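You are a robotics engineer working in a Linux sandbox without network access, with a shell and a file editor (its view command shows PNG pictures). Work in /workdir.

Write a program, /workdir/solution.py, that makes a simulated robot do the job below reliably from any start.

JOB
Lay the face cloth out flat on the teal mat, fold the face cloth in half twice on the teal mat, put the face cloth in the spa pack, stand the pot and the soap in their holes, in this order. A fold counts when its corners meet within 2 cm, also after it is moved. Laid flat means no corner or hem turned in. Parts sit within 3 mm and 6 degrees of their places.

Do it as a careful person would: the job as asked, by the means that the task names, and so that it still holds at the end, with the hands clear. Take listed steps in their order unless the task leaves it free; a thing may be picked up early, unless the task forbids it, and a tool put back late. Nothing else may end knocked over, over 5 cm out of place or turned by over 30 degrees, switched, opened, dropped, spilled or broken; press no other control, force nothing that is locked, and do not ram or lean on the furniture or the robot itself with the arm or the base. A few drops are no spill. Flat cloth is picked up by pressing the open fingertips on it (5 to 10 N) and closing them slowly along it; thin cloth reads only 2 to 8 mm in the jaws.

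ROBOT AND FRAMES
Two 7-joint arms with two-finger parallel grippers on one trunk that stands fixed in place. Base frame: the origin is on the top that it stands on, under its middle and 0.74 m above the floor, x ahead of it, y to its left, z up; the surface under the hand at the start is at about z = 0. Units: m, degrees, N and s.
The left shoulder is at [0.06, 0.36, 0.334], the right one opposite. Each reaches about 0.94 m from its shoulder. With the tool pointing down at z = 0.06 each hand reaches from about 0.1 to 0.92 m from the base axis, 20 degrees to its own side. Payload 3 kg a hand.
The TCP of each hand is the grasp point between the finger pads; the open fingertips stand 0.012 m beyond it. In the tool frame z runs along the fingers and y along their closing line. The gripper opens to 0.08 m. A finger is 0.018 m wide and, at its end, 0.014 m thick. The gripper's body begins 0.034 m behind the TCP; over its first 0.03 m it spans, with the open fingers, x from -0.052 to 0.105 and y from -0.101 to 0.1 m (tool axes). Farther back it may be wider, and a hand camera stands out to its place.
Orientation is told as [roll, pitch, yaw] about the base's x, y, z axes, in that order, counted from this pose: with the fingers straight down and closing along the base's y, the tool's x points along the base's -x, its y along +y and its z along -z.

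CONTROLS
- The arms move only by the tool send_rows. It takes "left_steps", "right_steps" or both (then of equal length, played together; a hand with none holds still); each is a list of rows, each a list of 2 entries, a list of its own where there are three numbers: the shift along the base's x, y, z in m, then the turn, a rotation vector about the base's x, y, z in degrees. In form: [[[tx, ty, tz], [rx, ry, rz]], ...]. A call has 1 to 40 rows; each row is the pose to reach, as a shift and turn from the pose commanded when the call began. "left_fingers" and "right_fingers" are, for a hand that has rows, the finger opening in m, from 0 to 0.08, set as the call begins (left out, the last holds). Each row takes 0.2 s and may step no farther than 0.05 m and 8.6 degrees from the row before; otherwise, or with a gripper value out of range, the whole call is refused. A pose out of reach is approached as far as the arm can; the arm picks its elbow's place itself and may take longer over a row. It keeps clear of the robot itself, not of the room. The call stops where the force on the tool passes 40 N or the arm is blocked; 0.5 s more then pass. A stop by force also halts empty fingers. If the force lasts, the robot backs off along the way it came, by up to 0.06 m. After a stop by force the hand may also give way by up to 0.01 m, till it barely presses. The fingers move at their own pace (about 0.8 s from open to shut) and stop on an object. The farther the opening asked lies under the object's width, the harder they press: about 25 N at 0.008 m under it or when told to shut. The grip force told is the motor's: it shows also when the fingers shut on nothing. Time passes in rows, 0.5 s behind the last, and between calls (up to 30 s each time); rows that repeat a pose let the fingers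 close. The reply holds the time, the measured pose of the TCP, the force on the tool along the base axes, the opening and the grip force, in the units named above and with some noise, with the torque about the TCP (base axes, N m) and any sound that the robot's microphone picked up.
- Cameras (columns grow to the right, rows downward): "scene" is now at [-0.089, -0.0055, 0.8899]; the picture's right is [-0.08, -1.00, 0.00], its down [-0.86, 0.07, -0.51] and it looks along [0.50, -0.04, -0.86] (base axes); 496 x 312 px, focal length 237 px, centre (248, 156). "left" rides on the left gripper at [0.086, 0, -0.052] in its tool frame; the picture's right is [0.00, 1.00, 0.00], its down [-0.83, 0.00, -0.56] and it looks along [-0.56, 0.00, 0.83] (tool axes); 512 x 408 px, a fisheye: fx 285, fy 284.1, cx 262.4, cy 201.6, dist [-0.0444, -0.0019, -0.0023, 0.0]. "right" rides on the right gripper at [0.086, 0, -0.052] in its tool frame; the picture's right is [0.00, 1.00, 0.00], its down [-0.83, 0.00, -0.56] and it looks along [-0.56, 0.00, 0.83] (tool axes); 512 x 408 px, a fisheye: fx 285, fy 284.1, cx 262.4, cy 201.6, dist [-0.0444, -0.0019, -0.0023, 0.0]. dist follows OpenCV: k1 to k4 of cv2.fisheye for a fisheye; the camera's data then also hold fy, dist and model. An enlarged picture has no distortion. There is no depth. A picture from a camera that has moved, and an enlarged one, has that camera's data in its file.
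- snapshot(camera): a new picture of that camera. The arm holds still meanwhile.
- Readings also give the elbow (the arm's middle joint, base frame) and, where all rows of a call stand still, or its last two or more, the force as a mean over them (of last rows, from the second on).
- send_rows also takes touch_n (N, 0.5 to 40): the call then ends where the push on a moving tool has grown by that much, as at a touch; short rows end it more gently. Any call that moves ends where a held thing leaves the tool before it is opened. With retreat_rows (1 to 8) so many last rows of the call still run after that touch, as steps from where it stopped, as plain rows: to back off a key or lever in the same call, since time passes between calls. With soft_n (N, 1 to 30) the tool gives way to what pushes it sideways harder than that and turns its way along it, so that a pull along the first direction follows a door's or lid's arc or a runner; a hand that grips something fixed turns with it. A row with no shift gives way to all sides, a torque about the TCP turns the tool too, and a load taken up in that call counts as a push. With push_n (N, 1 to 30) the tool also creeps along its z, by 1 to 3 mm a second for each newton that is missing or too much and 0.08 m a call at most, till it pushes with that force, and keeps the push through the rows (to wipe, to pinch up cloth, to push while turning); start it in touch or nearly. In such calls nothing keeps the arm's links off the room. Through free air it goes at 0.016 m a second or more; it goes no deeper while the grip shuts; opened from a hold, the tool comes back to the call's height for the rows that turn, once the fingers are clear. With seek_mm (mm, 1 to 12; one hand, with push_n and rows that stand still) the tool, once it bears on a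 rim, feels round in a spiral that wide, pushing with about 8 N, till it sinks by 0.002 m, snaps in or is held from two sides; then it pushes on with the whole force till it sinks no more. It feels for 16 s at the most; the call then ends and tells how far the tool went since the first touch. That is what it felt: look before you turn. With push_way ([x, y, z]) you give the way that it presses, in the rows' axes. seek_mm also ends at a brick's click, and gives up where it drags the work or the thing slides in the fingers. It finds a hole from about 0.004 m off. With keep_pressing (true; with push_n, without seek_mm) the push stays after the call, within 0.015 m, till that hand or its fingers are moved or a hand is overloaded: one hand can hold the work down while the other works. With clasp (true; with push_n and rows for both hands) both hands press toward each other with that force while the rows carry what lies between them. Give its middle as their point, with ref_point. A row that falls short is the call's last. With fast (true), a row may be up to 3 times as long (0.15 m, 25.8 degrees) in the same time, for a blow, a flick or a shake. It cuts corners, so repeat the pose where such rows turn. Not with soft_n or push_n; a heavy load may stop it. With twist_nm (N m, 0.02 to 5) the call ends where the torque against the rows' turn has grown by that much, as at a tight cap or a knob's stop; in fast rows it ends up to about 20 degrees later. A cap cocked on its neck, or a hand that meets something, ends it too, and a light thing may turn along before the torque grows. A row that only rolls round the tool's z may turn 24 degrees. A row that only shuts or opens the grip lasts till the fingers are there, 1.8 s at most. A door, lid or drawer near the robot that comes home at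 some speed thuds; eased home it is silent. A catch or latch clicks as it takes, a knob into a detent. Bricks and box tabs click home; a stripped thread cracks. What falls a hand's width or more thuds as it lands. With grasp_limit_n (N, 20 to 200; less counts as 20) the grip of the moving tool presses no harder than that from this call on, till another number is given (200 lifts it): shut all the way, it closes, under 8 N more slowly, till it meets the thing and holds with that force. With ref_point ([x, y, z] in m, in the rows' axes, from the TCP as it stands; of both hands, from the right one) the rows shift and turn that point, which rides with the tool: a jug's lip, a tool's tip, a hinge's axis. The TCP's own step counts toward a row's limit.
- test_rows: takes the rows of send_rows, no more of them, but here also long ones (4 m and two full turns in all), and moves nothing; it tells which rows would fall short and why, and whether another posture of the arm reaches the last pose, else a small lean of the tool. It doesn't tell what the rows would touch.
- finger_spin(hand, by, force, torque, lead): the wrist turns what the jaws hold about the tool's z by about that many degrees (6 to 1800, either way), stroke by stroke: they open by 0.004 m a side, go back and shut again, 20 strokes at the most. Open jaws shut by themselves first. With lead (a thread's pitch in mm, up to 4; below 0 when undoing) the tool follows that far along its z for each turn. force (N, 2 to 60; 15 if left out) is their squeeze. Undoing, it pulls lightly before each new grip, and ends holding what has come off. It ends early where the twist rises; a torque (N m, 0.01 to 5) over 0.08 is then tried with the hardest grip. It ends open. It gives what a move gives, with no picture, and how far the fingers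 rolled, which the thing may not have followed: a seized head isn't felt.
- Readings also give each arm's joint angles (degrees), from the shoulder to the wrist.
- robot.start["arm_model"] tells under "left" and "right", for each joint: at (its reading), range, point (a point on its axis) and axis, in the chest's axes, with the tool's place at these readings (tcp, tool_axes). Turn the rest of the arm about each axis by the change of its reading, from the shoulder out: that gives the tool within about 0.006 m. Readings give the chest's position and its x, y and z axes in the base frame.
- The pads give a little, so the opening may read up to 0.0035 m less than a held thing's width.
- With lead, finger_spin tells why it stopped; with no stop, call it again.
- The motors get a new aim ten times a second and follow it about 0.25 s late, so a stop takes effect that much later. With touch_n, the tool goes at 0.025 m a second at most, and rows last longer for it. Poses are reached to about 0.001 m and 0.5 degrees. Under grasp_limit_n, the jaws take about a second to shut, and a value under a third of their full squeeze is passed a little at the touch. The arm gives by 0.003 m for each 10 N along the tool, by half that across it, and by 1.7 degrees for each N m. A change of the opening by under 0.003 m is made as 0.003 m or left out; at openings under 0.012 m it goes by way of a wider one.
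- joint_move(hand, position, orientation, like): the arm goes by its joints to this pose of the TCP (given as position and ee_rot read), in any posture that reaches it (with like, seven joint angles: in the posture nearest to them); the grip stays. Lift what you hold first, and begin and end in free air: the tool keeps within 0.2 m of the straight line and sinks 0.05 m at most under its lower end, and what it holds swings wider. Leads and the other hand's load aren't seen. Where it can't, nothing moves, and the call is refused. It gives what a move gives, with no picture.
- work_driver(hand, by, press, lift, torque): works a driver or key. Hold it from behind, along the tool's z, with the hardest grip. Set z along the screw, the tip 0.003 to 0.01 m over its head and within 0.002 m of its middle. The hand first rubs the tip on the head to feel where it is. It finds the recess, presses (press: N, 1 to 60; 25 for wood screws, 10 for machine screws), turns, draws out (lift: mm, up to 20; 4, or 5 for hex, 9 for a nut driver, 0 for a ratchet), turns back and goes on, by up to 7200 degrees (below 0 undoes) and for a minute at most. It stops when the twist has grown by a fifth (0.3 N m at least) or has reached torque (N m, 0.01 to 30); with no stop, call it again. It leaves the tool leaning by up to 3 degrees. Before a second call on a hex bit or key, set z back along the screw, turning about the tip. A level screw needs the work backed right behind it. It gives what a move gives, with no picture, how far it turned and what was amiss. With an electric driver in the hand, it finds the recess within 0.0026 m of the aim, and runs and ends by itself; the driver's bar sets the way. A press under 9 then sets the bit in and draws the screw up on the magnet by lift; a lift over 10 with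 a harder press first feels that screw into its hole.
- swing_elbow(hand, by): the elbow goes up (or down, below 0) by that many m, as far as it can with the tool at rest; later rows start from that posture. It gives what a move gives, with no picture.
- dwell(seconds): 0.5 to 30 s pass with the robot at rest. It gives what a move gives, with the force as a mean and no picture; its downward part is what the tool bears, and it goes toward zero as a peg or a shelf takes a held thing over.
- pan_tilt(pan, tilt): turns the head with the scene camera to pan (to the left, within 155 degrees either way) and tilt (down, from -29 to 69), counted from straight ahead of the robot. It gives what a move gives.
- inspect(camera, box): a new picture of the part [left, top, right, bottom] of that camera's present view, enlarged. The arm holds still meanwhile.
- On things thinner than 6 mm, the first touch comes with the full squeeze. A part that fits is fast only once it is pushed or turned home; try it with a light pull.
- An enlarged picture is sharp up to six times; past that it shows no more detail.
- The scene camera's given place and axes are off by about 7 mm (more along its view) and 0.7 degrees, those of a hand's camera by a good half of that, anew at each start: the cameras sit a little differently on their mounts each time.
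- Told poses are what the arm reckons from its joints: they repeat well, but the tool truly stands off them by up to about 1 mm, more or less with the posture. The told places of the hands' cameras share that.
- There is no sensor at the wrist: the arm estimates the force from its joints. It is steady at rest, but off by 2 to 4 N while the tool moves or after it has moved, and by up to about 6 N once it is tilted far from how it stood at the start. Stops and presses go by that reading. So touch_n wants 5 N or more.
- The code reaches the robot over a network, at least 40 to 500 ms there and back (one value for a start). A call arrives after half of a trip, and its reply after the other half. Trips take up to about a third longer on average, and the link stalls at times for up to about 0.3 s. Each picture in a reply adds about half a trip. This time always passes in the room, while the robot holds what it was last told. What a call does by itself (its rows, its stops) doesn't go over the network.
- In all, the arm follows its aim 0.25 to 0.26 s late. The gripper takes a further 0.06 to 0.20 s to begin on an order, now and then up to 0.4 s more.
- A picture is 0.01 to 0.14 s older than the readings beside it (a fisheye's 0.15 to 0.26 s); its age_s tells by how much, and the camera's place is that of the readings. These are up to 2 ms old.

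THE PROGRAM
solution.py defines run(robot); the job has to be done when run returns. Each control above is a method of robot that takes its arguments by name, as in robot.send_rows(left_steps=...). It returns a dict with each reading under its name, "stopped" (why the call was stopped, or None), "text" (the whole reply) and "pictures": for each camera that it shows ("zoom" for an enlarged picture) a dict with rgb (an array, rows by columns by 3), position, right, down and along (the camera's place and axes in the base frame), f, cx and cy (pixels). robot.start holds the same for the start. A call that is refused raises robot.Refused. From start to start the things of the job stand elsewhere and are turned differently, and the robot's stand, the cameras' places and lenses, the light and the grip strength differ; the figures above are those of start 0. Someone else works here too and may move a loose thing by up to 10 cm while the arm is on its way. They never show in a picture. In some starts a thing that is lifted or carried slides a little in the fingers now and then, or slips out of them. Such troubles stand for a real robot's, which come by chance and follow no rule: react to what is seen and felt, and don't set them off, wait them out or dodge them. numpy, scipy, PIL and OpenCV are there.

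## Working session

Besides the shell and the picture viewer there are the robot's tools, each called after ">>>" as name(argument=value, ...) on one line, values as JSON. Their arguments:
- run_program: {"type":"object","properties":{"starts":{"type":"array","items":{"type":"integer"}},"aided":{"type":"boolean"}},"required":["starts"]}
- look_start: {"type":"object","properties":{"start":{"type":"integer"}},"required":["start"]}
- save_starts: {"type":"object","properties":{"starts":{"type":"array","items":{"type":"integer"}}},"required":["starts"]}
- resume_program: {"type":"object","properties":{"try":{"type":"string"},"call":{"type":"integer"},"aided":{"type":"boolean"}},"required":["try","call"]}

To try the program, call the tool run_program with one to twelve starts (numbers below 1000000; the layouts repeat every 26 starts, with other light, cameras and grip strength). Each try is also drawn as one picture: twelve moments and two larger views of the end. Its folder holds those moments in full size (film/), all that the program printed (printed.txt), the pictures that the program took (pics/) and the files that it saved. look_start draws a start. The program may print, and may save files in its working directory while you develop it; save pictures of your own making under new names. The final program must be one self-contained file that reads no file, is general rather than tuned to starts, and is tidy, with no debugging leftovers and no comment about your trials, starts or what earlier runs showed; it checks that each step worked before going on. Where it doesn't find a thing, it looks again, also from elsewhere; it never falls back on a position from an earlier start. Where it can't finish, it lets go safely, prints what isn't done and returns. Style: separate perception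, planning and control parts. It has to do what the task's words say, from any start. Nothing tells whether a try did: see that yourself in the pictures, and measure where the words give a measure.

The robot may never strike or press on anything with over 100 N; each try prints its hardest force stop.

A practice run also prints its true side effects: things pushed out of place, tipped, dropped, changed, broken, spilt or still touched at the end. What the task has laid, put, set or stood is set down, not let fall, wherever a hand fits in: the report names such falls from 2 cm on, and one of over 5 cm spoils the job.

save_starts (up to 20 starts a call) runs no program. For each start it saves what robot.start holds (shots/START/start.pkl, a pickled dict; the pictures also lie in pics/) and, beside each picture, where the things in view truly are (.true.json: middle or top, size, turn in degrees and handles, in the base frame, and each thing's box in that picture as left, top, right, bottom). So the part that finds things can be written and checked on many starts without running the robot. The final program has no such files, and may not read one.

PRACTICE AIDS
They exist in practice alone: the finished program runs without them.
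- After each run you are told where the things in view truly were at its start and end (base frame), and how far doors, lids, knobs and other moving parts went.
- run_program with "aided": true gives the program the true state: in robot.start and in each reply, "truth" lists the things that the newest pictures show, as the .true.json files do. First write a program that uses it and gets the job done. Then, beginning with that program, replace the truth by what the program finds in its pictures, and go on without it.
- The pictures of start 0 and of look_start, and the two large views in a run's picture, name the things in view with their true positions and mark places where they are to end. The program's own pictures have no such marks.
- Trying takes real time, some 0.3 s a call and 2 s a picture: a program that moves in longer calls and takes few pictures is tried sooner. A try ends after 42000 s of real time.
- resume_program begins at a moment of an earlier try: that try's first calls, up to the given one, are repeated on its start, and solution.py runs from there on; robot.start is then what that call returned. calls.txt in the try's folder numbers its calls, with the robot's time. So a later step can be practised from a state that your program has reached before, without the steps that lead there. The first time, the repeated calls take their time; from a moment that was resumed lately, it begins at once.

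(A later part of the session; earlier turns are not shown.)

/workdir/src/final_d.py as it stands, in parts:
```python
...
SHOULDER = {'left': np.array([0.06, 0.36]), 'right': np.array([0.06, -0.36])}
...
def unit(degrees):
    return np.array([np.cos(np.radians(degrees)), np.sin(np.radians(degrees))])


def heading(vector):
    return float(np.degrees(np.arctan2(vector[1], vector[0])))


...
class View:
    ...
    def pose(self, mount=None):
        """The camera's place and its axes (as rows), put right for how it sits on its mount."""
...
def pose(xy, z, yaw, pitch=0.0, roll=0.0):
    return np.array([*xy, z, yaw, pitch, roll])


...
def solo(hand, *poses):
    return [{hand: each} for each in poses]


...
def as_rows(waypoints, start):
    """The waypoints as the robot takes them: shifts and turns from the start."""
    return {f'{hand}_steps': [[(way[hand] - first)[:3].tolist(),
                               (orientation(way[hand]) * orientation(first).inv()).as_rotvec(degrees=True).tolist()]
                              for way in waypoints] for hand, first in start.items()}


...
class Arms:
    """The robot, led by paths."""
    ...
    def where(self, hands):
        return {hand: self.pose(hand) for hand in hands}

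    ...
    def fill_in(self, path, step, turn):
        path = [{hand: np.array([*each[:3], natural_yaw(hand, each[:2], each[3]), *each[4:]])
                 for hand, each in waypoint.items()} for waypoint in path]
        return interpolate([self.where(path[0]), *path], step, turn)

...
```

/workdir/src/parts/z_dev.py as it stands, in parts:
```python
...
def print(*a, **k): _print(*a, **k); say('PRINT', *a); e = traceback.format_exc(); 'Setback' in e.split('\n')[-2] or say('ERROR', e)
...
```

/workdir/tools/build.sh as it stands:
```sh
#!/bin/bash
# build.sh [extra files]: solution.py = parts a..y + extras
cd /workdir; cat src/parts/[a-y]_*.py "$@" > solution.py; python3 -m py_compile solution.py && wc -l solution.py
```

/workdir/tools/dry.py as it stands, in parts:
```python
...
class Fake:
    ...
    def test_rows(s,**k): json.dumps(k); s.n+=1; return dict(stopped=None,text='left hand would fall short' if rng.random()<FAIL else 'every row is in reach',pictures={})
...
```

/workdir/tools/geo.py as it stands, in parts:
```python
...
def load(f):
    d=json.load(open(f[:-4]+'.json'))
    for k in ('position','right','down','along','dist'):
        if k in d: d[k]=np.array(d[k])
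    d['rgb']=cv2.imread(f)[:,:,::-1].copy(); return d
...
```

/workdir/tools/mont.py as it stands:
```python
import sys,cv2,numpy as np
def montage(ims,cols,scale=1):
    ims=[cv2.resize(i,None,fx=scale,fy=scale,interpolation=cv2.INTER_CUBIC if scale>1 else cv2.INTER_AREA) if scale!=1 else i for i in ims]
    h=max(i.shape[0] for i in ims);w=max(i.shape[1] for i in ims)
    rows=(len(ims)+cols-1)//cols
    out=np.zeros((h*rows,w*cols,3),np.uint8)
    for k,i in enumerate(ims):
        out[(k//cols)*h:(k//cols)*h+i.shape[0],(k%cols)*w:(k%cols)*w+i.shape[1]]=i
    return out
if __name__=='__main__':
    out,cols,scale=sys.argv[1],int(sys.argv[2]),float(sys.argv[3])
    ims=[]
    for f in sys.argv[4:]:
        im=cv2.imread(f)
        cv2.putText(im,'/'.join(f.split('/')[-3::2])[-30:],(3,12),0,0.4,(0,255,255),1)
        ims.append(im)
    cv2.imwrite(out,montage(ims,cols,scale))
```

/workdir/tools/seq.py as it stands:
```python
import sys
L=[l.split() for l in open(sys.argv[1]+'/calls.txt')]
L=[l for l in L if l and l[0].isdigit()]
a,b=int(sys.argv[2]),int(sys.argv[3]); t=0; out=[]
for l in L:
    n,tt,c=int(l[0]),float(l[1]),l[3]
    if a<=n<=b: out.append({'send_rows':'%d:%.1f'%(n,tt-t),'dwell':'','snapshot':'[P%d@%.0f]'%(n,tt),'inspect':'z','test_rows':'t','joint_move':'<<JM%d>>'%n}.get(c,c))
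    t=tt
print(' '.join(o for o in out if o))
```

>>> run_program(starts=[3016,3018,3020,3022,3025,3029,3031,3033,3037,3038,3040,3041])

```text
start 3016: the program ran to its end; ended at 1465 s after 790 calls; force stops 0; side effects: none; picture: runs/064_start3016/film.png
truly, at the start (base frame, m): face cloth middle [0.298, -0.378, 0.018], its own corners [[0.174, -0.421, 0.016], [0.349, -0.494, 0.007], [0.415, -0.358, 0.007], [0.242, -0.256, 0.011]], 40% lying open; teal mat top [0.5, -0.11, 0.0], turned 90.0 degrees; spa pack top [0.576, 0.206, 0.004], turned 85.0 degrees; spa pack middle [0.579, 0.244, 0.018], turned 85.0 degrees; night cream pot middle [0.403, 0.186, 0.016], turned 102.0 degrees; boxed soap middle [0.375, 0.302, 0.014], turned 14.0 degrees
truly, at the end (base frame, m): face cloth middle [0.58, 0.198, 0.019], its own corners [[0.653, 0.273, 0.01], [0.657, 0.259, 0.021], [0.647, 0.265, 0.025], [0.653, 0.265, 0.007]], 25% lying open; teal mat top [0.5, -0.11, 0.0], turned 90.0 degrees; spa pack top [0.578, 0.206, 0.004], turned 85.0 degrees; spa pack middle [0.581, 0.244, 0.018], turned 85.0 degrees; night cream pot middle [0.643, 0.342, 0.024], turned 101.0 degrees; boxed soap middle [0.556, 0.351, 0.022], turned 85.0 degrees; face cloth tray middle [0.302, -0.376, 0.02], turned 67.0 degrees

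start 3018: the program ran to its end; ended at 1221 s after 723 calls; force stops 0; side effects: spa tray was pushed out of place; picture: runs/064_start3018/film.png
truly, at the start (base frame, m): face cloth middle [0.415, -0.277, 0.018], its own corners [[0.288, -0.312, 0.016], [0.457, -0.396, 0.007], [0.533, -0.265, 0.007], [0.367, -0.152, 0.011]], 40% lying open; teal mat top [0.5, -0.06, 0.0], turned 90.0 degrees; spa pack top [0.544, 0.489, 0.004], turned -81.0 degrees; spa pack middle [0.551, 0.452, 0.018], turned -81.0 degrees; night cream pot middle [0.418, 0.243, 0.016], turned 101.0 degrees; boxed soap middle [0.347, 0.32, 0.014], turned -52.0 degrees; face cloth tray middle [0.416, -0.276, 0.02], turned 64.0 degrees
truly, at the end (base frame, m): face cloth middle [0.547, 0.492, 0.019], its own corners [[0.577, 0.591, 0.012], [0.585, 0.586, 0.02], [0.57, 0.578, 0.025], [0.586, 0.583, 0.007]], 26% lying open; teal mat top [0.5, -0.06, 0.0], turned 90.0 degrees; spa pack top [0.545, 0.489, 0.004], turned -81.0 degrees; spa pack middle [0.551, 0.451, 0.018], turned -81.0 degrees; night cream pot middle [0.517, 0.341, 0.024], turned 102.0 degrees; boxed soap middle [0.348, 0.32, 0.014], turned -52.0 degrees; face cloth tray middle [0.383, -0.365, 0.02], turned 63.0 degrees
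Not done: stand the soap in its hole (the left hand does not come up from the table)
Not done: put the tray back (the left hand does not come up from the table)
Not done: take the hands clear (the left hand does not come up from the table)

start 3020: the program ran to its end; ended at 2018 s after 1182 calls; force stops 0; side effects: none; picture: runs/064_start3020/film.png
truly, at the start (base frame, m): face cloth middle [0.322, -0.268, 0.018], its own corners [[0.191, -0.284, 0.016], [0.346, -0.393, 0.007], [0.441, -0.274, 0.007], [0.294, -0.138, 0.011]], 40% lying open; teal mat top [0.5, -0.01, 0.0], turned 90.0 degrees; spa pack top [0.575, 0.305, 0.004], turned 89.0 degrees; spa pack middle [0.576, 0.343, 0.018], turned 89.0 degrees; night cream pot middle [0.41, 0.258, 0.016], turned 104.0 degrees; boxed soap middle [0.379, 0.374, 0.014], turned -87.0 degrees; face cloth tray middle [0.324, -0.268, 0.02], turned 55.0 degrees
truly, at the end (base frame, m): face cloth middle [0.577, 0.309, 0.019], its own corners [[0.644, 0.226, 0.015], [0.645, 0.231, 0.02], [0.637, 0.234, 0.031], [0.642, 0.235, 0.007]], 26% lying open; teal mat top [0.5, -0.01, 0.0], turned 90.0 degrees; spa pack top [0.574, 0.305, 0.004], turned 89.0 degrees; spa pack middle [0.575, 0.343, 0.018], turned 89.0 degrees; night cream pot middle [0.628, 0.444, 0.024], turned 114.0 degrees; boxed soap middle [0.542, 0.447, 0.022], turned -91.0 degrees; face cloth tray middle [0.33, -0.269, 0.02], turned 54.0 degrees

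start 3022: the program ran to its end; ended at 529 s after 318 calls; force stops 0; side effects: none; picture: runs/064_start3022/film.png
truly, at the start (base frame, m): face cloth middle [0.281, -0.318, 0.018], its own corners [[0.19, -0.414, 0.016], [0.379, -0.398, 0.007], [0.375, -0.247, 0.007], [0.175, -0.237, 0.011]], 40% lying open; teal mat top [0.5, -0.01, 0.0], turned 90.0 degrees; spa pack top [0.559, 0.308, 0.004], turned 80.0 degrees; spa pack middle [0.565, 0.345, 0.018], turned 80.0 degrees; night cream pot middle [0.371, 0.248, 0.016], turned 94.0 degrees; boxed soap middle [0.33, 0.356, 0.014], turned 54.0 degrees
truly, at the end (base frame, m): face cloth middle [0.546, 0.302, 0.018], its own corners [[0.609, 0.383, 0.008], [0.619, 0.375, 0.018], [0.604, 0.382, 0.023], [0.611, 0.37, 0.007]], 26% lying open; teal mat top [0.5, -0.01, 0.0], turned 90.0 degrees; spa pack top [0.559, 0.308, 0.004], turned 80.0 degrees; spa pack middle [0.565, 0.345, 0.018], turned 80.0 degrees; night cream pot middle [0.634, 0.437, 0.024], turned 91.0 degrees; boxed soap middle [0.547, 0.453, 0.022], turned 81.0 degrees; face cloth tray middle [0.28, -0.317, 0.02], turned 95.0 degrees

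start 3025: the program ran to its end; ended at 1206 s after 639 calls; force stops 0; side effects: none; picture: runs/064_start3025/film.png
truly, at the start (base frame, m): face cloth middle [0.339, -0.247, 0.018], its own corners [[0.259, -0.352, 0.016], [0.445, -0.317, 0.007], [0.426, -0.167, 0.007], [0.226, -0.177, 0.011]], 40% lying open; teal mat top [0.5, -0.01, 0.0], turned 90.0 degrees; spa pack top [0.577, 0.302, 0.004], turned 93.0 degrees; spa pack middle [0.575, 0.34, 0.018], turned 93.0 degrees; night cream pot middle [0.405, 0.259, 0.016], turned 93.0 degrees; boxed soap middle [0.331, 0.392, 0.014], turned -48.0 degrees; face cloth tray middle [0.34, -0.246, 0.02], turned 101.0 degrees
truly, at the end (base frame, m): face cloth middle [0.579, 0.298, 0.019], its own corners [[0.637, 0.385, 0.012], [0.635, 0.382, 0.019], [0.623, 0.379, 0.025], [0.639, 0.375, 0.007]], 26% lying open; teal mat top [0.5, -0.01, 0.0], turned 90.0 degrees; spa pack top [0.576, 0.303, 0.004], turned 94.0 degrees; spa pack middle [0.574, 0.341, 0.018], turned 94.0 degrees; night cream pot middle [0.619, 0.446, 0.024], turned 94.0 degrees; boxed soap middle [0.532, 0.44, 0.022], turned -86.0 degrees; face cloth tray middle [0.34, -0.242, 0.02], turned 101.0 degrees

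start 3029: the program ran to its end; ended at 475 s after 252 calls; force stops 0; side effects: none; picture: runs/064_start3029/film.png
truly, at the start (base frame, m): face cloth middle [0.343, -0.267, 0.018], its own corners [[0.256, -0.366, 0.016], [0.445, -0.344, 0.007], [0.435, -0.192, 0.007], [0.235, -0.189, 0.011]], 40% lying open; teal mat top [0.5, -0.01, 0.0], turned 90.0 degrees; spa pack top [0.567, 0.307, 0.004], turned 90.0 degrees; spa pack middle [0.567, 0.345, 0.018], turned 90.0 degrees; night cream pot middle [0.409, 0.254, 0.016], turned 70.0 degrees; boxed soap middle [0.331, 0.354, 0.014], turned -140.0 degrees; face cloth tray middle [0.344, -0.266, 0.02], turned 97.0 degrees
truly, at the end (base frame, m): face cloth middle [0.558, 0.308, 0.02], its own corners [[0.589, 0.405, 0.012], [0.606, 0.399, 0.019], [0.591, 0.393, 0.026], [0.598, 0.398, 0.007]], 27% lying open; teal mat top [0.5, -0.01, 0.0], turned 90.0 degrees; spa pack top [0.566, 0.308, 0.004], turned 90.0 degrees; spa pack middle [0.567, 0.346, 0.018], turned 90.0 degrees; night cream pot middle [0.619, 0.449, 0.024], turned -70.0 degrees; boxed soap middle [0.532, 0.449, 0.022], turned -90.0 degrees; face cloth tray middle [0.341, -0.263, 0.02], turned 95.0 degrees

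start 3031: the program ran to its end; ended at 935 s after 491 calls; force stops 0; side effects: none; picture: runs/064_start3031/film.png
truly, at the start (base frame, m): face cloth middle [0.469, -0.224, 0.018], its own corners [[0.391, -0.33, 0.016], [0.577, -0.291, 0.007], [0.554, -0.141, 0.007], [0.354, -0.156, 0.011]], 40% lying open; teal mat top [0.5, -0.01, 0.0], turned 90.0 degrees; spa pack top [0.566, 0.303, 0.004], turned 92.0 degrees; spa pack middle [0.565, 0.341, 0.018], turned 92.0 degrees; night cream pot middle [0.379, 0.284, 0.016], turned 67.0 degrees; boxed soap middle [0.357, 0.349, 0.014], turned 98.0 degrees; face cloth tray middle [0.469, -0.223, 0.02], turned 102.0 degrees
truly, at the end (base frame, m): face cloth middle [0.566, 0.301, 0.018], its own corners [[0.631, 0.219, 0.013], [0.634, 0.223, 0.021], [0.622, 0.224, 0.027], [0.629, 0.229, 0.007]], 26% lying open; teal mat top [0.5, -0.01, 0.0], turned 90.0 degrees; spa pack top [0.564, 0.3, 0.004], turned 91.0 degrees; spa pack middle [0.563, 0.338, 0.018], turned 91.0 degrees; night cream pot middle [0.612, 0.442, 0.024], turned 67.0 degrees; boxed soap middle [0.526, 0.44, 0.022], turned 91.0 degrees; face cloth tray middle [0.47, -0.22, 0.02], turned 102.0 degrees

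start 3033: the program ran to its end; ended at 1734 s after 963 calls; force stops 0; side effects: none; picture: runs/064_start3033/film.png
truly, at the start (base frame, m): face cloth middle [0.374, -0.263, 0.018], its own corners [[0.283, -0.358, 0.016], [0.472, -0.344, 0.007], [0.469, -0.193, 0.007], [0.269, -0.181, 0.011]], 40% lying open; teal mat top [0.5, -0.01, 0.0], turned 90.0 degrees; spa pack top [0.569, 0.3, 0.004], turned 88.0 degrees; spa pack middle [0.571, 0.338, 0.018], turned 88.0 degrees; night cream pot middle [0.417, 0.261, 0.016], turned 91.0 degrees; boxed soap middle [0.335, 0.376, 0.014], turned 8.0 degrees; face cloth tray middle [0.374, -0.262, 0.02], turned 94.0 degrees
truly, at the end (base frame, m): face cloth middle [0.563, 0.291, 0.018], its own corners [[0.621, 0.377, 0.013], [0.614, 0.368, 0.007], [0.614, 0.372, 0.024], [0.625, 0.371, 0.018]], 25% lying open; teal mat top [0.5, -0.01, 0.0], turned 90.0 degrees; spa pack top [0.574, 0.298, 0.004], turned 88.0 degrees; spa pack middle [0.575, 0.336, 0.018], turned 88.0 degrees; night cream pot middle [0.631, 0.438, 0.024], turned -39.0 degrees; boxed soap middle [0.544, 0.439, 0.022], turned -92.0 degrees; face cloth tray middle [0.376, -0.259, 0.02], turned 95.0 degrees

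start 3037: the program ran to its end; ended at 860 s after 682 calls; force stops 0; side effects: spa tray was pushed out of place; picture: runs/064_start3037/film.png
truly, at the start (base frame, m): face cloth middle [0.474, -0.235, 0.018], its own corners [[0.447, -0.364, 0.016], [0.6, -0.252, 0.007], [0.517, -0.125, 0.007], [0.341, -0.221, 0.011]], 40% lying open; teal mat top [0.5, -0.01, 0.0], turned 90.0 degrees; spa pack top [0.55, 0.468, 0.004], turned -91.0 degrees; spa pack middle [0.55, 0.43, 0.018], turned -91.0 degrees; night cream pot middle [0.391, 0.3, 0.016], turned 91.0 degrees; boxed soap middle [0.33, 0.345, 0.014], turned -172.0 degrees; face cloth tray middle [0.474, -0.234, 0.02], turned 126.0 degrees
truly, at the end (base frame, m): face cloth middle [0.54, 0.465, 0.022], its own corners [[0.584, 0.557, 0.012], [0.582, 0.537, 0.007], [0.581, 0.551, 0.027], [0.591, 0.554, 0.018]], 24% lying open; teal mat top [0.5, -0.01, 0.0], turned 90.0 degrees; spa pack top [0.55, 0.468, 0.004], turned -91.0 degrees; spa pack middle [0.55, 0.43, 0.018], turned -91.0 degrees; night cream pot middle [0.497, 0.328, 0.024], turned 53.0 degrees; boxed soap middle [0.332, 0.396, 0.014], turned -172.0 degrees; face cloth tray middle [0.529, -0.331, 0.02], turned 126.0 degrees
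Not done: stand the soap in its hole (the left hand does not come up from the table)
Not done: put the tray back (the left hand does not come up from the table)
Not done: take the hands clear (the left hand does not come up from the table)

start 3038: the program ran to its end; ended at 2249 s after 1173 calls; force stops 0; side effects: none; picture: runs/064_start3038/film.png
truly, at the start (base frame, m): face cloth middle [0.351, -0.248, 0.018], its own corners [[0.293, -0.367, 0.016], [0.469, -0.295, 0.007], [0.419, -0.152, 0.007], [0.225, -0.202, 0.011]], 40% lying open; teal mat top [0.5, -0.01, 0.0], turned 90.0 degrees; spa pack top [0.575, 0.307, 0.004], turned 92.0 degrees; spa pack middle [0.573, 0.345, 0.018], turned 92.0 degrees; night cream pot middle [0.409, 0.295, 0.016], turned 94.0 degrees; boxed soap middle [0.376, 0.385, 0.014], turned 86.0 degrees; face cloth tray middle [0.351, -0.247, 0.02], turned 112.0 degrees
truly, at the end (base frame, m): face cloth middle [0.555, 0.311, 0.02], its own corners [[0.598, 0.221, 0.008], [0.599, 0.232, 0.007], [0.602, 0.226, 0.025], [0.605, 0.223, 0.017]], 25% lying open; teal mat top [0.5, -0.01, 0.0], turned 90.0 degrees; spa pack top [0.575, 0.309, 0.004], turned 93.0 degrees; spa pack middle [0.573, 0.347, 0.018], turned 93.0 degrees; night cream pot middle [0.621, 0.452, 0.024], turned -24.0 degrees; boxed soap middle [0.534, 0.449, 0.022], turned 93.0 degrees; face cloth tray middle [0.348, -0.246, 0.02], turned 111.0 degrees

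start 3040: the program ran to its end; ended at 2916 s after 1401 calls; force stops 0; side effects: none; picture: runs/064_start3040/film.png
truly, at the start (base frame, m): face cloth middle [0.306, -0.316, 0.018], its own corners [[0.206, -0.402, 0.016], [0.395, -0.407, 0.007], [0.408, -0.256, 0.007], [0.21, -0.224, 0.011]], 39% lying open; teal mat top [0.5, -0.01, 0.0], turned 90.0 degrees; spa pack top [0.556, 0.299, 0.004], turned 94.0 degrees; spa pack middle [0.553, 0.337, 0.018], turned 94.0 degrees; night cream pot middle [0.386, 0.283, 0.016], turned 100.0 degrees; boxed soap middle [0.328, 0.385, 0.014], turned 63.0 degrees; face cloth tray middle [0.307, -0.315, 0.02], turned 89.0 degrees
truly, at the end (base frame, m): face cloth middle [0.546, 0.304, 0.019], its own corners [[0.6, 0.221, 0.012], [0.607, 0.231, 0.007], [0.6, 0.223, 0.037], [0.608, 0.228, 0.019]], 27% lying open; teal mat top [0.5, -0.01, 0.0], turned 90.0 degrees; spa pack top [0.558, 0.3, 0.004], turned 94.0 degrees; spa pack middle [0.555, 0.338, 0.018], turned 94.0 degrees; night cream pot middle [0.601, 0.445, 0.024], turned 115.0 degrees; boxed soap middle [0.513, 0.438, 0.022], turned 94.0 degrees; face cloth tray middle [0.306, -0.315, 0.02], turned 89.0 degrees

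start 3041: the program ran to its end; ended at 1008 s after 585 calls; force stops 0; side effects: none; picture: runs/064_start3041/film.png
truly, at the start (base frame, m): face cloth middle [0.43, -0.318, 0.018], its own corners [[0.299, -0.326, 0.016], [0.447, -0.444, 0.007], [0.548, -0.33, 0.007], [0.409, -0.186, 0.011]], 40% lying open; teal mat top [0.5, -0.06, 0.0], turned 90.0 degrees; spa pack top [0.572, 0.254, 0.004], turned 83.0 degrees; spa pack middle [0.576, 0.292, 0.018], turned 83.0 degrees; night cream pot middle [0.381, 0.21, 0.016], turned 93.0 degrees; boxed soap middle [0.385, 0.315, 0.014], turned 83.0 degrees; face cloth tray middle [0.432, -0.318, 0.02], turned 52.0 degrees
truly, at the end (base frame, m): face cloth middle [0.575, 0.247, 0.018], its own corners [[0.646, 0.327, 0.011], [0.65, 0.315, 0.019], [0.636, 0.316, 0.027], [0.644, 0.318, 0.007]], 28% lying open; teal mat top [0.5, -0.06, 0.0], turned 90.0 degrees; spa pack top [0.572, 0.251, 0.004], turned 84.0 degrees; spa pack middle [0.576, 0.289, 0.018], turned 84.0 degrees; night cream pot middle [0.64, 0.386, 0.024], turned -39.0 degrees; boxed soap middle [0.553, 0.394, 0.022], turned -97.0 degrees; face cloth tray middle [0.436, -0.319, 0.02], turned 49.0 degrees
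```

```bash
cd /workdir; md5sum solution.py; python3 tools/seq.py runs/064_start3018 430 730; echo; python3 tools/seq.py runs/064_start3037 330 690; ls runs/064_start3037/film runs/064_start3018/film; python3 tools/mont.py /tmp/m.png 2 1 $(ls runs/064_start3018/film/11*.png) $(ls runs/064_start3037/film/11*.png) $(ls runs/064_start3018/pics/*_left.png | awk -F/ '{print $NF" "$0}' | sort -n | tail -1 | cut -d' ' -f2) $(ls runs/064_start3037/pics/*_left.png | awk -F/ '{print $NF" "$0}' | sort -n | tail -1 | cut -d' ' -f2)
```

```text
4b0a26d46bc1c3395989d35a9731c71b  solution.py
430:2.2 [P432@884] z 434:2.5 [P436@889] z 438:4.6 [P440@896] [P441@896] 442:2.7 [P444@901] 445:2.7 [P447@905] [P448@906] 449:2.2 [P451@910] 452:1.6 [P454@913] 455:2.7 [P457@917] t 459:2.4 [P461@922] 462:2.0 [P464@926] 465:3.1 466:2.3 [P468@933] 469:3.1 [P471@938] 472:1.4 473:3.0 474:1.6 475:1.3 476:1.9 [P478@948] 479:2.2 480:2.9 481:1.2 482:3.9 [P484@960] 485:2.7 [P487@965] 488:2.5 [P490@969] 491:2.3 [P493@973] t 495:2.0 [P497@977] 498:2.3 [P500@982] 501:3.2 502:2.3 [P504@989] 505:1.7 506:1.2 507:3.7 508:1.7 509:1.5 510:1.0 511:1.1 512:1.7 513:1.1 514:1.1 515:1.0 516:1.0 [P518@1008] [P519@1009] 520:1.3 521:1.1 522:1.3 523:1.0 524:1.0 525:1.1 526:1.1 527:1.1 528:1.1 529:1.0 530:1.0 [P532@1023] [P533@1024] 534:1.4 535:1.2 536:1.0 537:1.1 538:1.0 539:1.1 540:1.0 541:1.0 542:1.1 543:1.0 544:1.1 [P546@1037] [P547@1038] 548:1.3 549:1.1 550:1.1 551:1.0 552:1.1 553:1.0 554:1.1 555:1.1 556:1.0 557:1.2 558:1.0 [P560@1052] [P561@1052] 562:1.3 563:1.1 564:1.0 565:1.1 566:1.0 567:1.2 568:1.0 569:1.1 570:1.0 571:1.0 572:1.1 [P574@1066] [P575@1067] 576:1.4 577:1.1 578:1.1 579:1.2 580:1.0 581:1.0 582:1.1 583:1.0 584:1.1 585:1.0 586:1.0 [P588@1081] [P589@1082] 590:1.3 591:1.1 592:1.0 593:1.0 594:1.1 595:1.1 596:1.0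 597:1.0 598:1.1 599:1.0 600:1.1 [P602@1095] [P603@1096] 604:1.4 605:1.0 606:1.1 607:1.0 608:1.1 609:1.1 610:1.1 611:1.1 612:1.0 613:1.0 614:1.1 [P616@1110] [P617@1110] 618:1.4 619:1.0 620:1.0 621:1.2 622:1.0 623:1.0 624:1.0 625:1.1 626:1.1 627:1.1 628:1.1 [P630@1124] [P631@1124] 632:1.4 633:1.1 634:1.0 635:1.1 636:1.1 637:1.1 638:1.1 639:1.1 640:1.0 641:1.1 642:1.1 [P644@1138] [P645@1139] 646:1.3 647:1.1 648:1.0 649:1.1 650:1.0 651:1.1 652:1.1 653:1.1 654:1.0 655:1.1 656:1.1 [P658@1153] [P659@1154] 660:1.4 661:1.0 662:1.1 663:1.0 664:1.1 665:1.1 666:1.0 667:1.1 668:1.0 669:1.1 670:1.0 [P672@1168] [P673@1168] 674:1.4 675:1.0 676:1.1 677:1.1 678:1.1 679:1.0 680:1.0 681:1.1 682:1.0 683:1.1 684:1.0 [P686@1182] [P687@1183] 688:1.5 689:1.1 690:1.0 691:1.1 692:1.0 693:1.1 694:1.1 695:1.0 696:1.0 697:1.2 698:1.0 [P700@1196] [P701@1197] 702:1.4 703:1.1 704:1.1 705:1.0 706:1.0 707:1.1 708:1.0 709:1.1 710:1.0 711:1.1 712:1.1 [P714@1211] [P715@1212] 716:1.3 717:1.0 718:1.1 719:1.0 720:1.1 721:1.1 722:1.1 723:1.1

[P331@579] 332:1.3 [P334@582] [P335@582] 336:1.6 [P338@584] 339:2.0 [P341@588] 342:3.6 [P344@592] t 346:1.7 [P348@595] 349:1.4 [P351@598] 352:2.8 353:2.4 [P355@604] 356:3.0 [P358@608] 359:1.0 360:2.6 361:1.4 362:1.0 363:1.5 [P365@617] 366:1.5 367:2.7 368:0.9 369:3.8 [P371@627] 372:2.3 [P374@631] 375:1.5 [P377@633] 378:2.1 [P380@636] t 382:2.8 [P384@640] 385:2.2 386:0.8 387:0.8 388:0.7 389:0.8 390:0.8 391:0.7 392:0.8 [P394@649] [P395@650] 396:1.0 397:0.7 398:0.8 399:0.8 [P401@654] 402:1.0 403:0.8 404:0.7 405:0.8 406:0.8 407:0.8 408:0.7 409:0.8 410:0.8 411:0.7 412:0.8 [P414@664] [P415@664] 416:1.0 417:0.8 418:0.8 419:0.8 [P421@668] 422:1.0 423:0.8 424:0.7 425:0.8 426:0.8 427:0.8 428:0.7 429:0.8 430:0.7 431:0.8 432:0.8 [P434@678] [P435@679] 436:1.0 437:0.8 438:0.7 439:0.8 [P441@683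] 442:1.0 443:0.8 444:0.8 445:0.7 446:0.8 447:0.8 448:0.8 449:0.7 450:0.8 451:0.8 452:0.8 [P454@693] [P455@693] 456:1.0 457:0.9 458:0.7 459:0.8 [P461@698] 462:1.1 463:0.7 464:0.8 465:0.8 466:0.7 467:0.8 468:0.8 469:0.7 470:0.8 471:0.8 472:0.8 [P474@708] [P475@708] 476:1.0 477:0.8 478:0.8 479:0.7 [P481@712] 482:1.0 483:0.8 484:0.7 485:0.8 486:0.8 487:0.7 488:0.8 489:0.8 490:0.7 491:0.8 492:0.8 [P494@722] [P495@722] 496:1.0 497:0.8 498:0.8 499:0.7 [P501@727] 502:1.1 503:0.7 504:0.8 505:0.8 506:0.7 507:0.8 508:0.8 509:0.7 510:0.8 511:0.8 512:0.8 [P514@737] [P515@737] 516:0.9 517:0.8 518:0.8 519:0.7 [P521@742] 522:1.0 523:0.7 524:0.8 525:0.8 526:0.8 527:0.7 528:0.8 529:0.8 530:0.7 531:0.8 532:0.8 [P534@751] [P535@752] 536:1.0 537:0.7 538:0.8 539:0.8 [P541@756] 542:1.0 543:0.8 544:0.7 545:0.8 546:0.8 547:0.7 548:0.8 549:0.8 550:0.7 551:0.8 552:0.8 [P554@766] [P555@766] 556:1.0 557:0.8 558:0.7 559:0.8 [P561@770] 562:1.0 563:0.9 564:0.8 565:0.8 566:0.7 567:0.8 568:0.8 569:0.7 570:0.8 571:0.8 572:0.8 [P574@780] [P575@781] 576:1.0 577:0.7 578:0.8 579:0.8 [P581@785] 582:1.0 583:0.8 584:0.7 585:0.8 586:0.8 587:0.7 588:0.8 589:0.8 590:0.7 591:0.8 592:0.8 [P594@795] [P595@795] 596:1.0 597:0.8 598:0.8 599:0.7 [P601@800] 602:1.1 603:0.7 604:0.8 605:0.8 606:0.7 607:0.8 608:0.8 609:0.8 610:0.8 611:0.8 612:0.7 [P614@810] [P615@810] 616:1.0 617:0.8 618:0.8 619:0.7 [P621@814] 622:0.9 623:0.8 624:0.8 625:0.7 626:0.8 627:0.8 628:0.8 629:0.7 630:0.8 631:0.8 632:0.8 [P634@824] [P635@824] 636:0.9 637:0.8 638:0.9 639:0.7 [P641@829] 642:1.0 643:0.7 644:0.8 645:0.8 646:0.7 647:0.8 648:0.8 649:0.8 650:0.8 651:0.8 652:0.7 [P654@839] [P655@839] 656:1.0 657:0.8 658:0.7 659:0.8 [P661@844] 662:1.0 663:0.8 664:0.7 665:0.8 666:0.9 667:0.8 668:0.7 669:0.8 670:0.8 671:0.8 672:0.7 [P674@854] 675:1.4 676:0.8 677:0.7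 678:0.8 679:0.8 680:0.7 681:0.8 682:0.8
runs/064_start3018/film:
00_0s.png
01_42s.png
02_129s.png
03_211s.png
04_401s.png
05_616s.png
06_838s.png
07_954s.png
08_1067s.png
09_1125s.png
10_1197s.png
11_1221s.png

runs/064_start3037/film:
00_0s.png
01_37s.png
02_91s.png
03_147s.png
04_237s.png
05_357s.png
06_503s.png
07_614s.png
08_679s.png
09_737s.png
10_795s.png
11_860s.png
```

View /tmp/m.png

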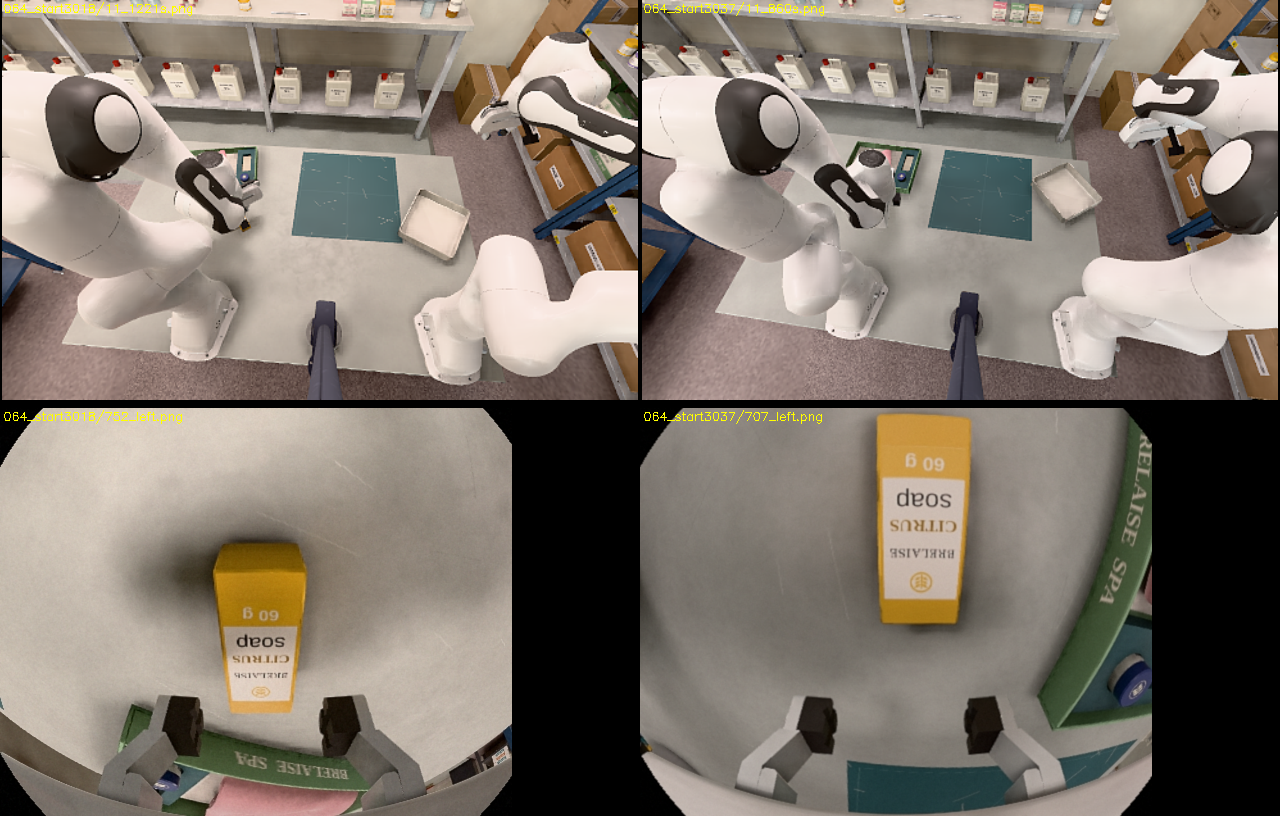

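```bash
cd /workdir; cat > src/x65.py <<'EOF'


def run(robot):
    arms = Arms(robot)
    print([l for l in robot.start['text'].split('\n') if not l.startswith(('right', 'chest', 'head'))])
    model = robot.start.get('arm_model')
    here = arms.pose('left')
    print('here', np.round(here, 3).tolist())
    def test(name, *poses):
        rows = as_rows(arms.fill_in(solo('left', *poses), 0.02, 8)[:40], arms.where(['left']))
        print(name, '->', robot.test_rows(**rows)['text'][:230].replace('\n', ' | '))
    up = 0.2 - here[2]
    test('up', here + (0, 0, up, 0, 0, 0))
    test('up 1cm', here + (0, 0, 0.01, 0, 0, 0))
    test('down 1cm', here + (0, 0, -0.01, 0, 0, 0))
    out = heading(here[:2] - SHOULDER['left'])
    for a in (0, 45, 90, 180, -90, -45):
        test(f'slant {a} 0.4', here + (*unit(out + a) * 0.4 * up, up, 0, 0, 0))
    for ratio in (1, 2):
        first = here + (*unit(out) * 0.02 * ratio, 0.02, 0, 0, 0)
        test(f'out {ratio}', first, first + (*unit(out) * 0.05, up - 0.02, 0, 0, 0))
    test('out level', here + (*unit(out) * 0.03, 0, 0, 0, 0))
    for name, turn in (('yaw+', (30, 0, 0)), ('yaw-', (-30, 0, 0)), ('pitch+', (0, 20, 0)), ('pitch-', (0, -20, 0)), ('roll+', (0, 0, 20)), ('roll-', (0, 0, -20))):
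        test(name, here + (0, 0, 0.04, *turn), here + (0, 0, up, *turn))
EOF
tools/build.sh src/x65.py; python3 -c "
import pickle;s=pickle.load(open('/workdir/shots/0/start.pkl','rb'));print([j['range'] for j in s['arm_model']['left']['joints']] if 'joints' in s['arm_model']['left'] else s['arm_model']['left'])"
```

```text
2102 solution.py
{'at': [12.29, 0.51, 4.62, 131.39, -0.05, 48.11, 16.96], 'range': [[-164.0, 164.0], [-99.0, 99.0], [-164.0, 164.0], [6.0, 174.0], [-164.0, 164.0], [-33.0, 179.0], [-209.0, 119.0]], 'point': [[0.06, 0.36, 0.0], [0.06, 0.36, 0.0], [0.0628, 0.3594, 0.316], [0.1417, 0.3354, 0.3153], [0.4678, 0.2361, 0.1202], [0.4678, 0.2361, 0.1202], [0.552, 0.2105, 0.0132]], 'axis': [[0.0, 0.0, -1.0], [0.2128, 0.9771, 0.0], [-0.0087, 0.0019, -1.0], [0.2909, 0.9568, -0.0007], [-0.712, 0.217, 0.6679], [0.2915, 0.9566, 0.0], [0.0001, 0.0, 1.0]], 'slides': [False, False, False, False, False, False, False], 'tcp': [0.552, 0.2105, -0.0868], 'tool_axes': [[-1.0, -0.0002, 0.0001], [-0.0002, 1.0, 0.0], [-0.0001, 0.0, -1.0]]}
```

>>> resume_program(try="064_start3037", call=385)

```text
start 3037: the program ran to its end; ended at 644 s after 18 calls; force stops 0; side effects: spa tray was pushed out of place; picture: runs/065_start3037/film.png
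truly, at the start (base frame, m): face cloth middle [0.474, -0.235, 0.018], its own corners [[0.447, -0.364, 0.016], [0.6, -0.252, 0.007], [0.517, -0.125, 0.007], [0.341, -0.221, 0.011]], 40% lying open; teal mat top [0.5, -0.01, 0.0], turned 90.0 degrees; spa pack top [0.55, 0.468, 0.004], turned -91.0 degrees; spa pack middle [0.55, 0.43, 0.018], turned -91.0 degrees; night cream pot middle [0.391, 0.3, 0.016], turned 91.0 degrees; boxed soap middle [0.33, 0.345, 0.014], turned -172.0 degrees; face cloth tray middle [0.474, -0.234, 0.02], turned 126.0 degrees
truly, at the end (base frame, m): face cloth middle [0.54, 0.465, 0.022], its own corners [[0.584, 0.557, 0.012], [0.582, 0.537, 0.007], [0.581, 0.551, 0.027], [0.591, 0.554, 0.018]], 24% lying open; teal mat top [0.5, -0.01, 0.0], turned 90.0 degrees; spa pack top [0.55, 0.468, 0.004], turned -91.0 degrees; spa pack middle [0.55, 0.43, 0.018], turned -91.0 degrees; night cream pot middle [0.497, 0.328, 0.024], turned 53.0 degrees; boxed soap middle [0.332, 0.396, 0.014], turned -172.0 degrees; face cloth tray middle [0.529, -0.331, 0.02], turned 126.0 degrees
w 1: the arm would meet the robot's body; short by 0.018 m and 0.0 degrees; another posture of the arm reaches the last pose)
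up 1cm -> left hand would fall short: row 1 (row 1: the arm would meet the robot's body; short by 0.009 m and 0.0 degrees; another posture of the arm reaches the last pose)
down 1cm -> left hand would fall short: row 1 (row 1: joint 4 at its end (1 is at the shoulder); short by 0.01 m and 0.0 degrees; another posture of the arm reaches the last pose)
slant 0 0.4 -> every row is in reach
slant 45 0.4 -> left hand would fall short: row 1, 2, 3, 4, 5, 6, 7, 8 (row 1: the arm would meet the robot's body; short by 0.015 m and 0.0 degrees; another posture of the arm reaches the last pose)
slant 90 0.4 -> left hand would fall short: row 1, 2, 3, 4, 5, 6, 7, 8 (row 1: the arm would meet the robot's body; short by 0.017 m and 0.0 degrees; another posture of the arm reaches the last pose)
slant 180 0.4 -> left hand would fall short: row 1, 2, 3, 4, 5, 6, 7, 8 (row 1: the arm would meet the robot's body; short by 0.017 m and 0.0 degrees; no clear posture reaches the last pose from here; it does with the tool turned by [-2.0, 15.0, 1
slant -90 0.4 -> left hand would fall short: row 1, 2, 3, 4, 5, 6, 7, 8 (row 1: the arm would meet the robot's body; short by 0.016 m and 0.0 degrees; another posture of the arm reaches the last pose)
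slant -45 0.4 -> left hand would fall short: row 1, 2, 3, 4, 5, 6, 7, 8 (row 1: the arm would meet the robot's body; short by 0.014 m and 0.0 degrees; another posture of the arm reaches the last pose)
out 1 -> every row is in reach
out 2 -> every row is in reach
out level -> every row is in reach
yaw+ -> every row is in reach
yaw- -> left hand would fall short: row 1, 2, 3, 4, 5, 6, 7, 8, 9 (row 1: the arm would meet the robot's body; short by 0.009 m and 7.0 degrees; another posture of the arm reaches the last pose)
pitch+ -> left hand would fall short: row 1, 2, 3, 4, 5, 6, 7, 8 (row 1: the arm would meet the robot's body; short by 0.012 m and 6.0 degrees; another posture of the arm reaches the last pose)
pitch- -> left hand would fall short: row 1, 2, 3, 4, 5, 6, 7, 8 (row 1: the arm would meet the robot's body; short by 0.013 m and 7.0 degrees; another posture of the arm reaches the last pose)
roll+ -> left hand would fall short: row 1, 2, 3, 4, 5, 6, 7, 8 (row 1: the arm would meet the robot's body; short by 0.012 m and 6.0 degrees; another posture of the arm reaches the last pose)
roll- -> every row is in reach
```

>>> resume_program(try="064_start3018", call=510)

```text
start 3018: the program ran to its end; ended at 1006 s after 18 calls; force stops 0; side effects: spa tray was pushed out of place; picture: runs/066_start3018/film.png
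truly, at the start (base frame, m): face cloth middle [0.415, -0.277, 0.018], its own corners [[0.288, -0.312, 0.016], [0.457, -0.396, 0.007], [0.533, -0.265, 0.007], [0.367, -0.152, 0.011]], 40% lying open; teal mat top [0.5, -0.06, 0.0], turned 90.0 degrees; spa pack top [0.544, 0.489, 0.004], turned -81.0 degrees; spa pack middle [0.551, 0.452, 0.018], turned -81.0 degrees; night cream pot middle [0.418, 0.243, 0.016], turned 101.0 degrees; boxed soap middle [0.347, 0.32, 0.014], turned -52.0 degrees; face cloth tray middle [0.416, -0.276, 0.02], turned 64.0 degrees
truly, at the end (base frame, m): face cloth middle [0.547, 0.492, 0.019], its own corners [[0.577, 0.591, 0.012], [0.585, 0.586, 0.02], [0.57, 0.578, 0.025], [0.586, 0.583, 0.007]], 26% lying open; teal mat top [0.5, -0.06, 0.0], turned 90.0 degrees; spa pack top [0.545, 0.489, 0.004], turned -81.0 degrees; spa pack middle [0.551, 0.451, 0.018], turned -81.0 degrees; night cream pot middle [0.517, 0.341, 0.024], turned 102.0 degrees; boxed soap middle [0.348, 0.32, 0.014], turned -52.0 degrees; face cloth tray middle [0.383, -0.365, 0.02], turned 63.0 degrees
joint 4 at its end (1 is at the shoulder); short by 0.01 m and 0.0 degrees; another posture of the arm reaches the last pose)
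down 1cm -> every row is in reach
slant 0 0.4 -> left hand would fall short: row 1, 2, 3 (row 1: joint 4 at its end (1 is at the shoulder); short by 0.016 m and 0.0 degrees; another posture of the arm reaches the last pose)
slant 45 0.4 -> left hand would fall short: row 1, 2, 3 (row 1: joint 4 at its end (1 is at the shoulder); short by 0.016 m and 0.0 degrees; another posture of the arm reaches the last pose)
slant 90 0.4 -> left hand would fall short: row 1, 2, 3, 4, 5, 6, 7, 8 (row 1: joint 4 at its end (1 is at the shoulder); short by 0.018 m and 0.0 degrees; another posture of the arm reaches the last pose)
slant 180 0.4 -> left hand would fall short: row 1, 2, 3, 4, 5, 6, 7, 8 (row 1: joint 4 at its end (1 is at the shoulder); short by 0.018 m and 0.0 degrees; no clear posture reaches the last pose from here; it does with the tool turned by [-12.0, 
slant -90 0.4 -> left hand would fall short: row 1, 2, 3, 4, 5, 6, 7, 8 (row 1: joint 4 at its end (1 is at the shoulder); short by 0.018 m and 0.0 degrees; another posture of the arm reaches the last pose)
slant -45 0.4 -> left hand would fall short: row 1, 2, 3 (row 1: joint 4 at its end (1 is at the shoulder); short by 0.016 m and 0.0 degrees; another posture of the arm reaches the last pose)
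out 1 -> every row is in reach
out 2 -> every row is in reach
out level -> every row is in reach
yaw+ -> left hand would fall short: row 1, 2, 3, 4, 5, 6, 7, 8, 9 (row 1: joint 4 at its end (1 is at the shoulder); short by 0.01 m and 7.0 degrees; another posture of the arm reaches the last pose)
yaw- -> left hand would fall short: row 1, 2, 3, 4, 5, 6, 7, 8, 9 (row 1: joint 4 at its end (1 is at the shoulder); short by 0.01 m and 7.0 degrees; another posture of the arm reaches the last pose)
pitch+ -> left hand would fall short: row 1, 2, 3 (row 1: joint 4 at its end (1 is at the shoulder); short by 0.013 m and 6.0 degrees; another posture of the arm reaches the last pose)
pitch- -> left hand would fall short: row 1, 2, 3, 4, 5, 6, 7, 8 (row 1: the arm would meet the robot's body; short by 0.013 m and 7.0 degrees; another posture of the arm reaches the last pose)
roll+ -> every row is in reach
roll- -> left hand would fall short: row 1, 2, 3, 4, 5, 6, 7, 8 (row 1: joint 4 at its end (1 is at the shoulder); short by 0.013 m and 7.0 degrees; another posture of the arm reaches the last pose)
```

```bash
cd /workdir; cp src/final_d.py solution.py
```

```text
(no output)
```

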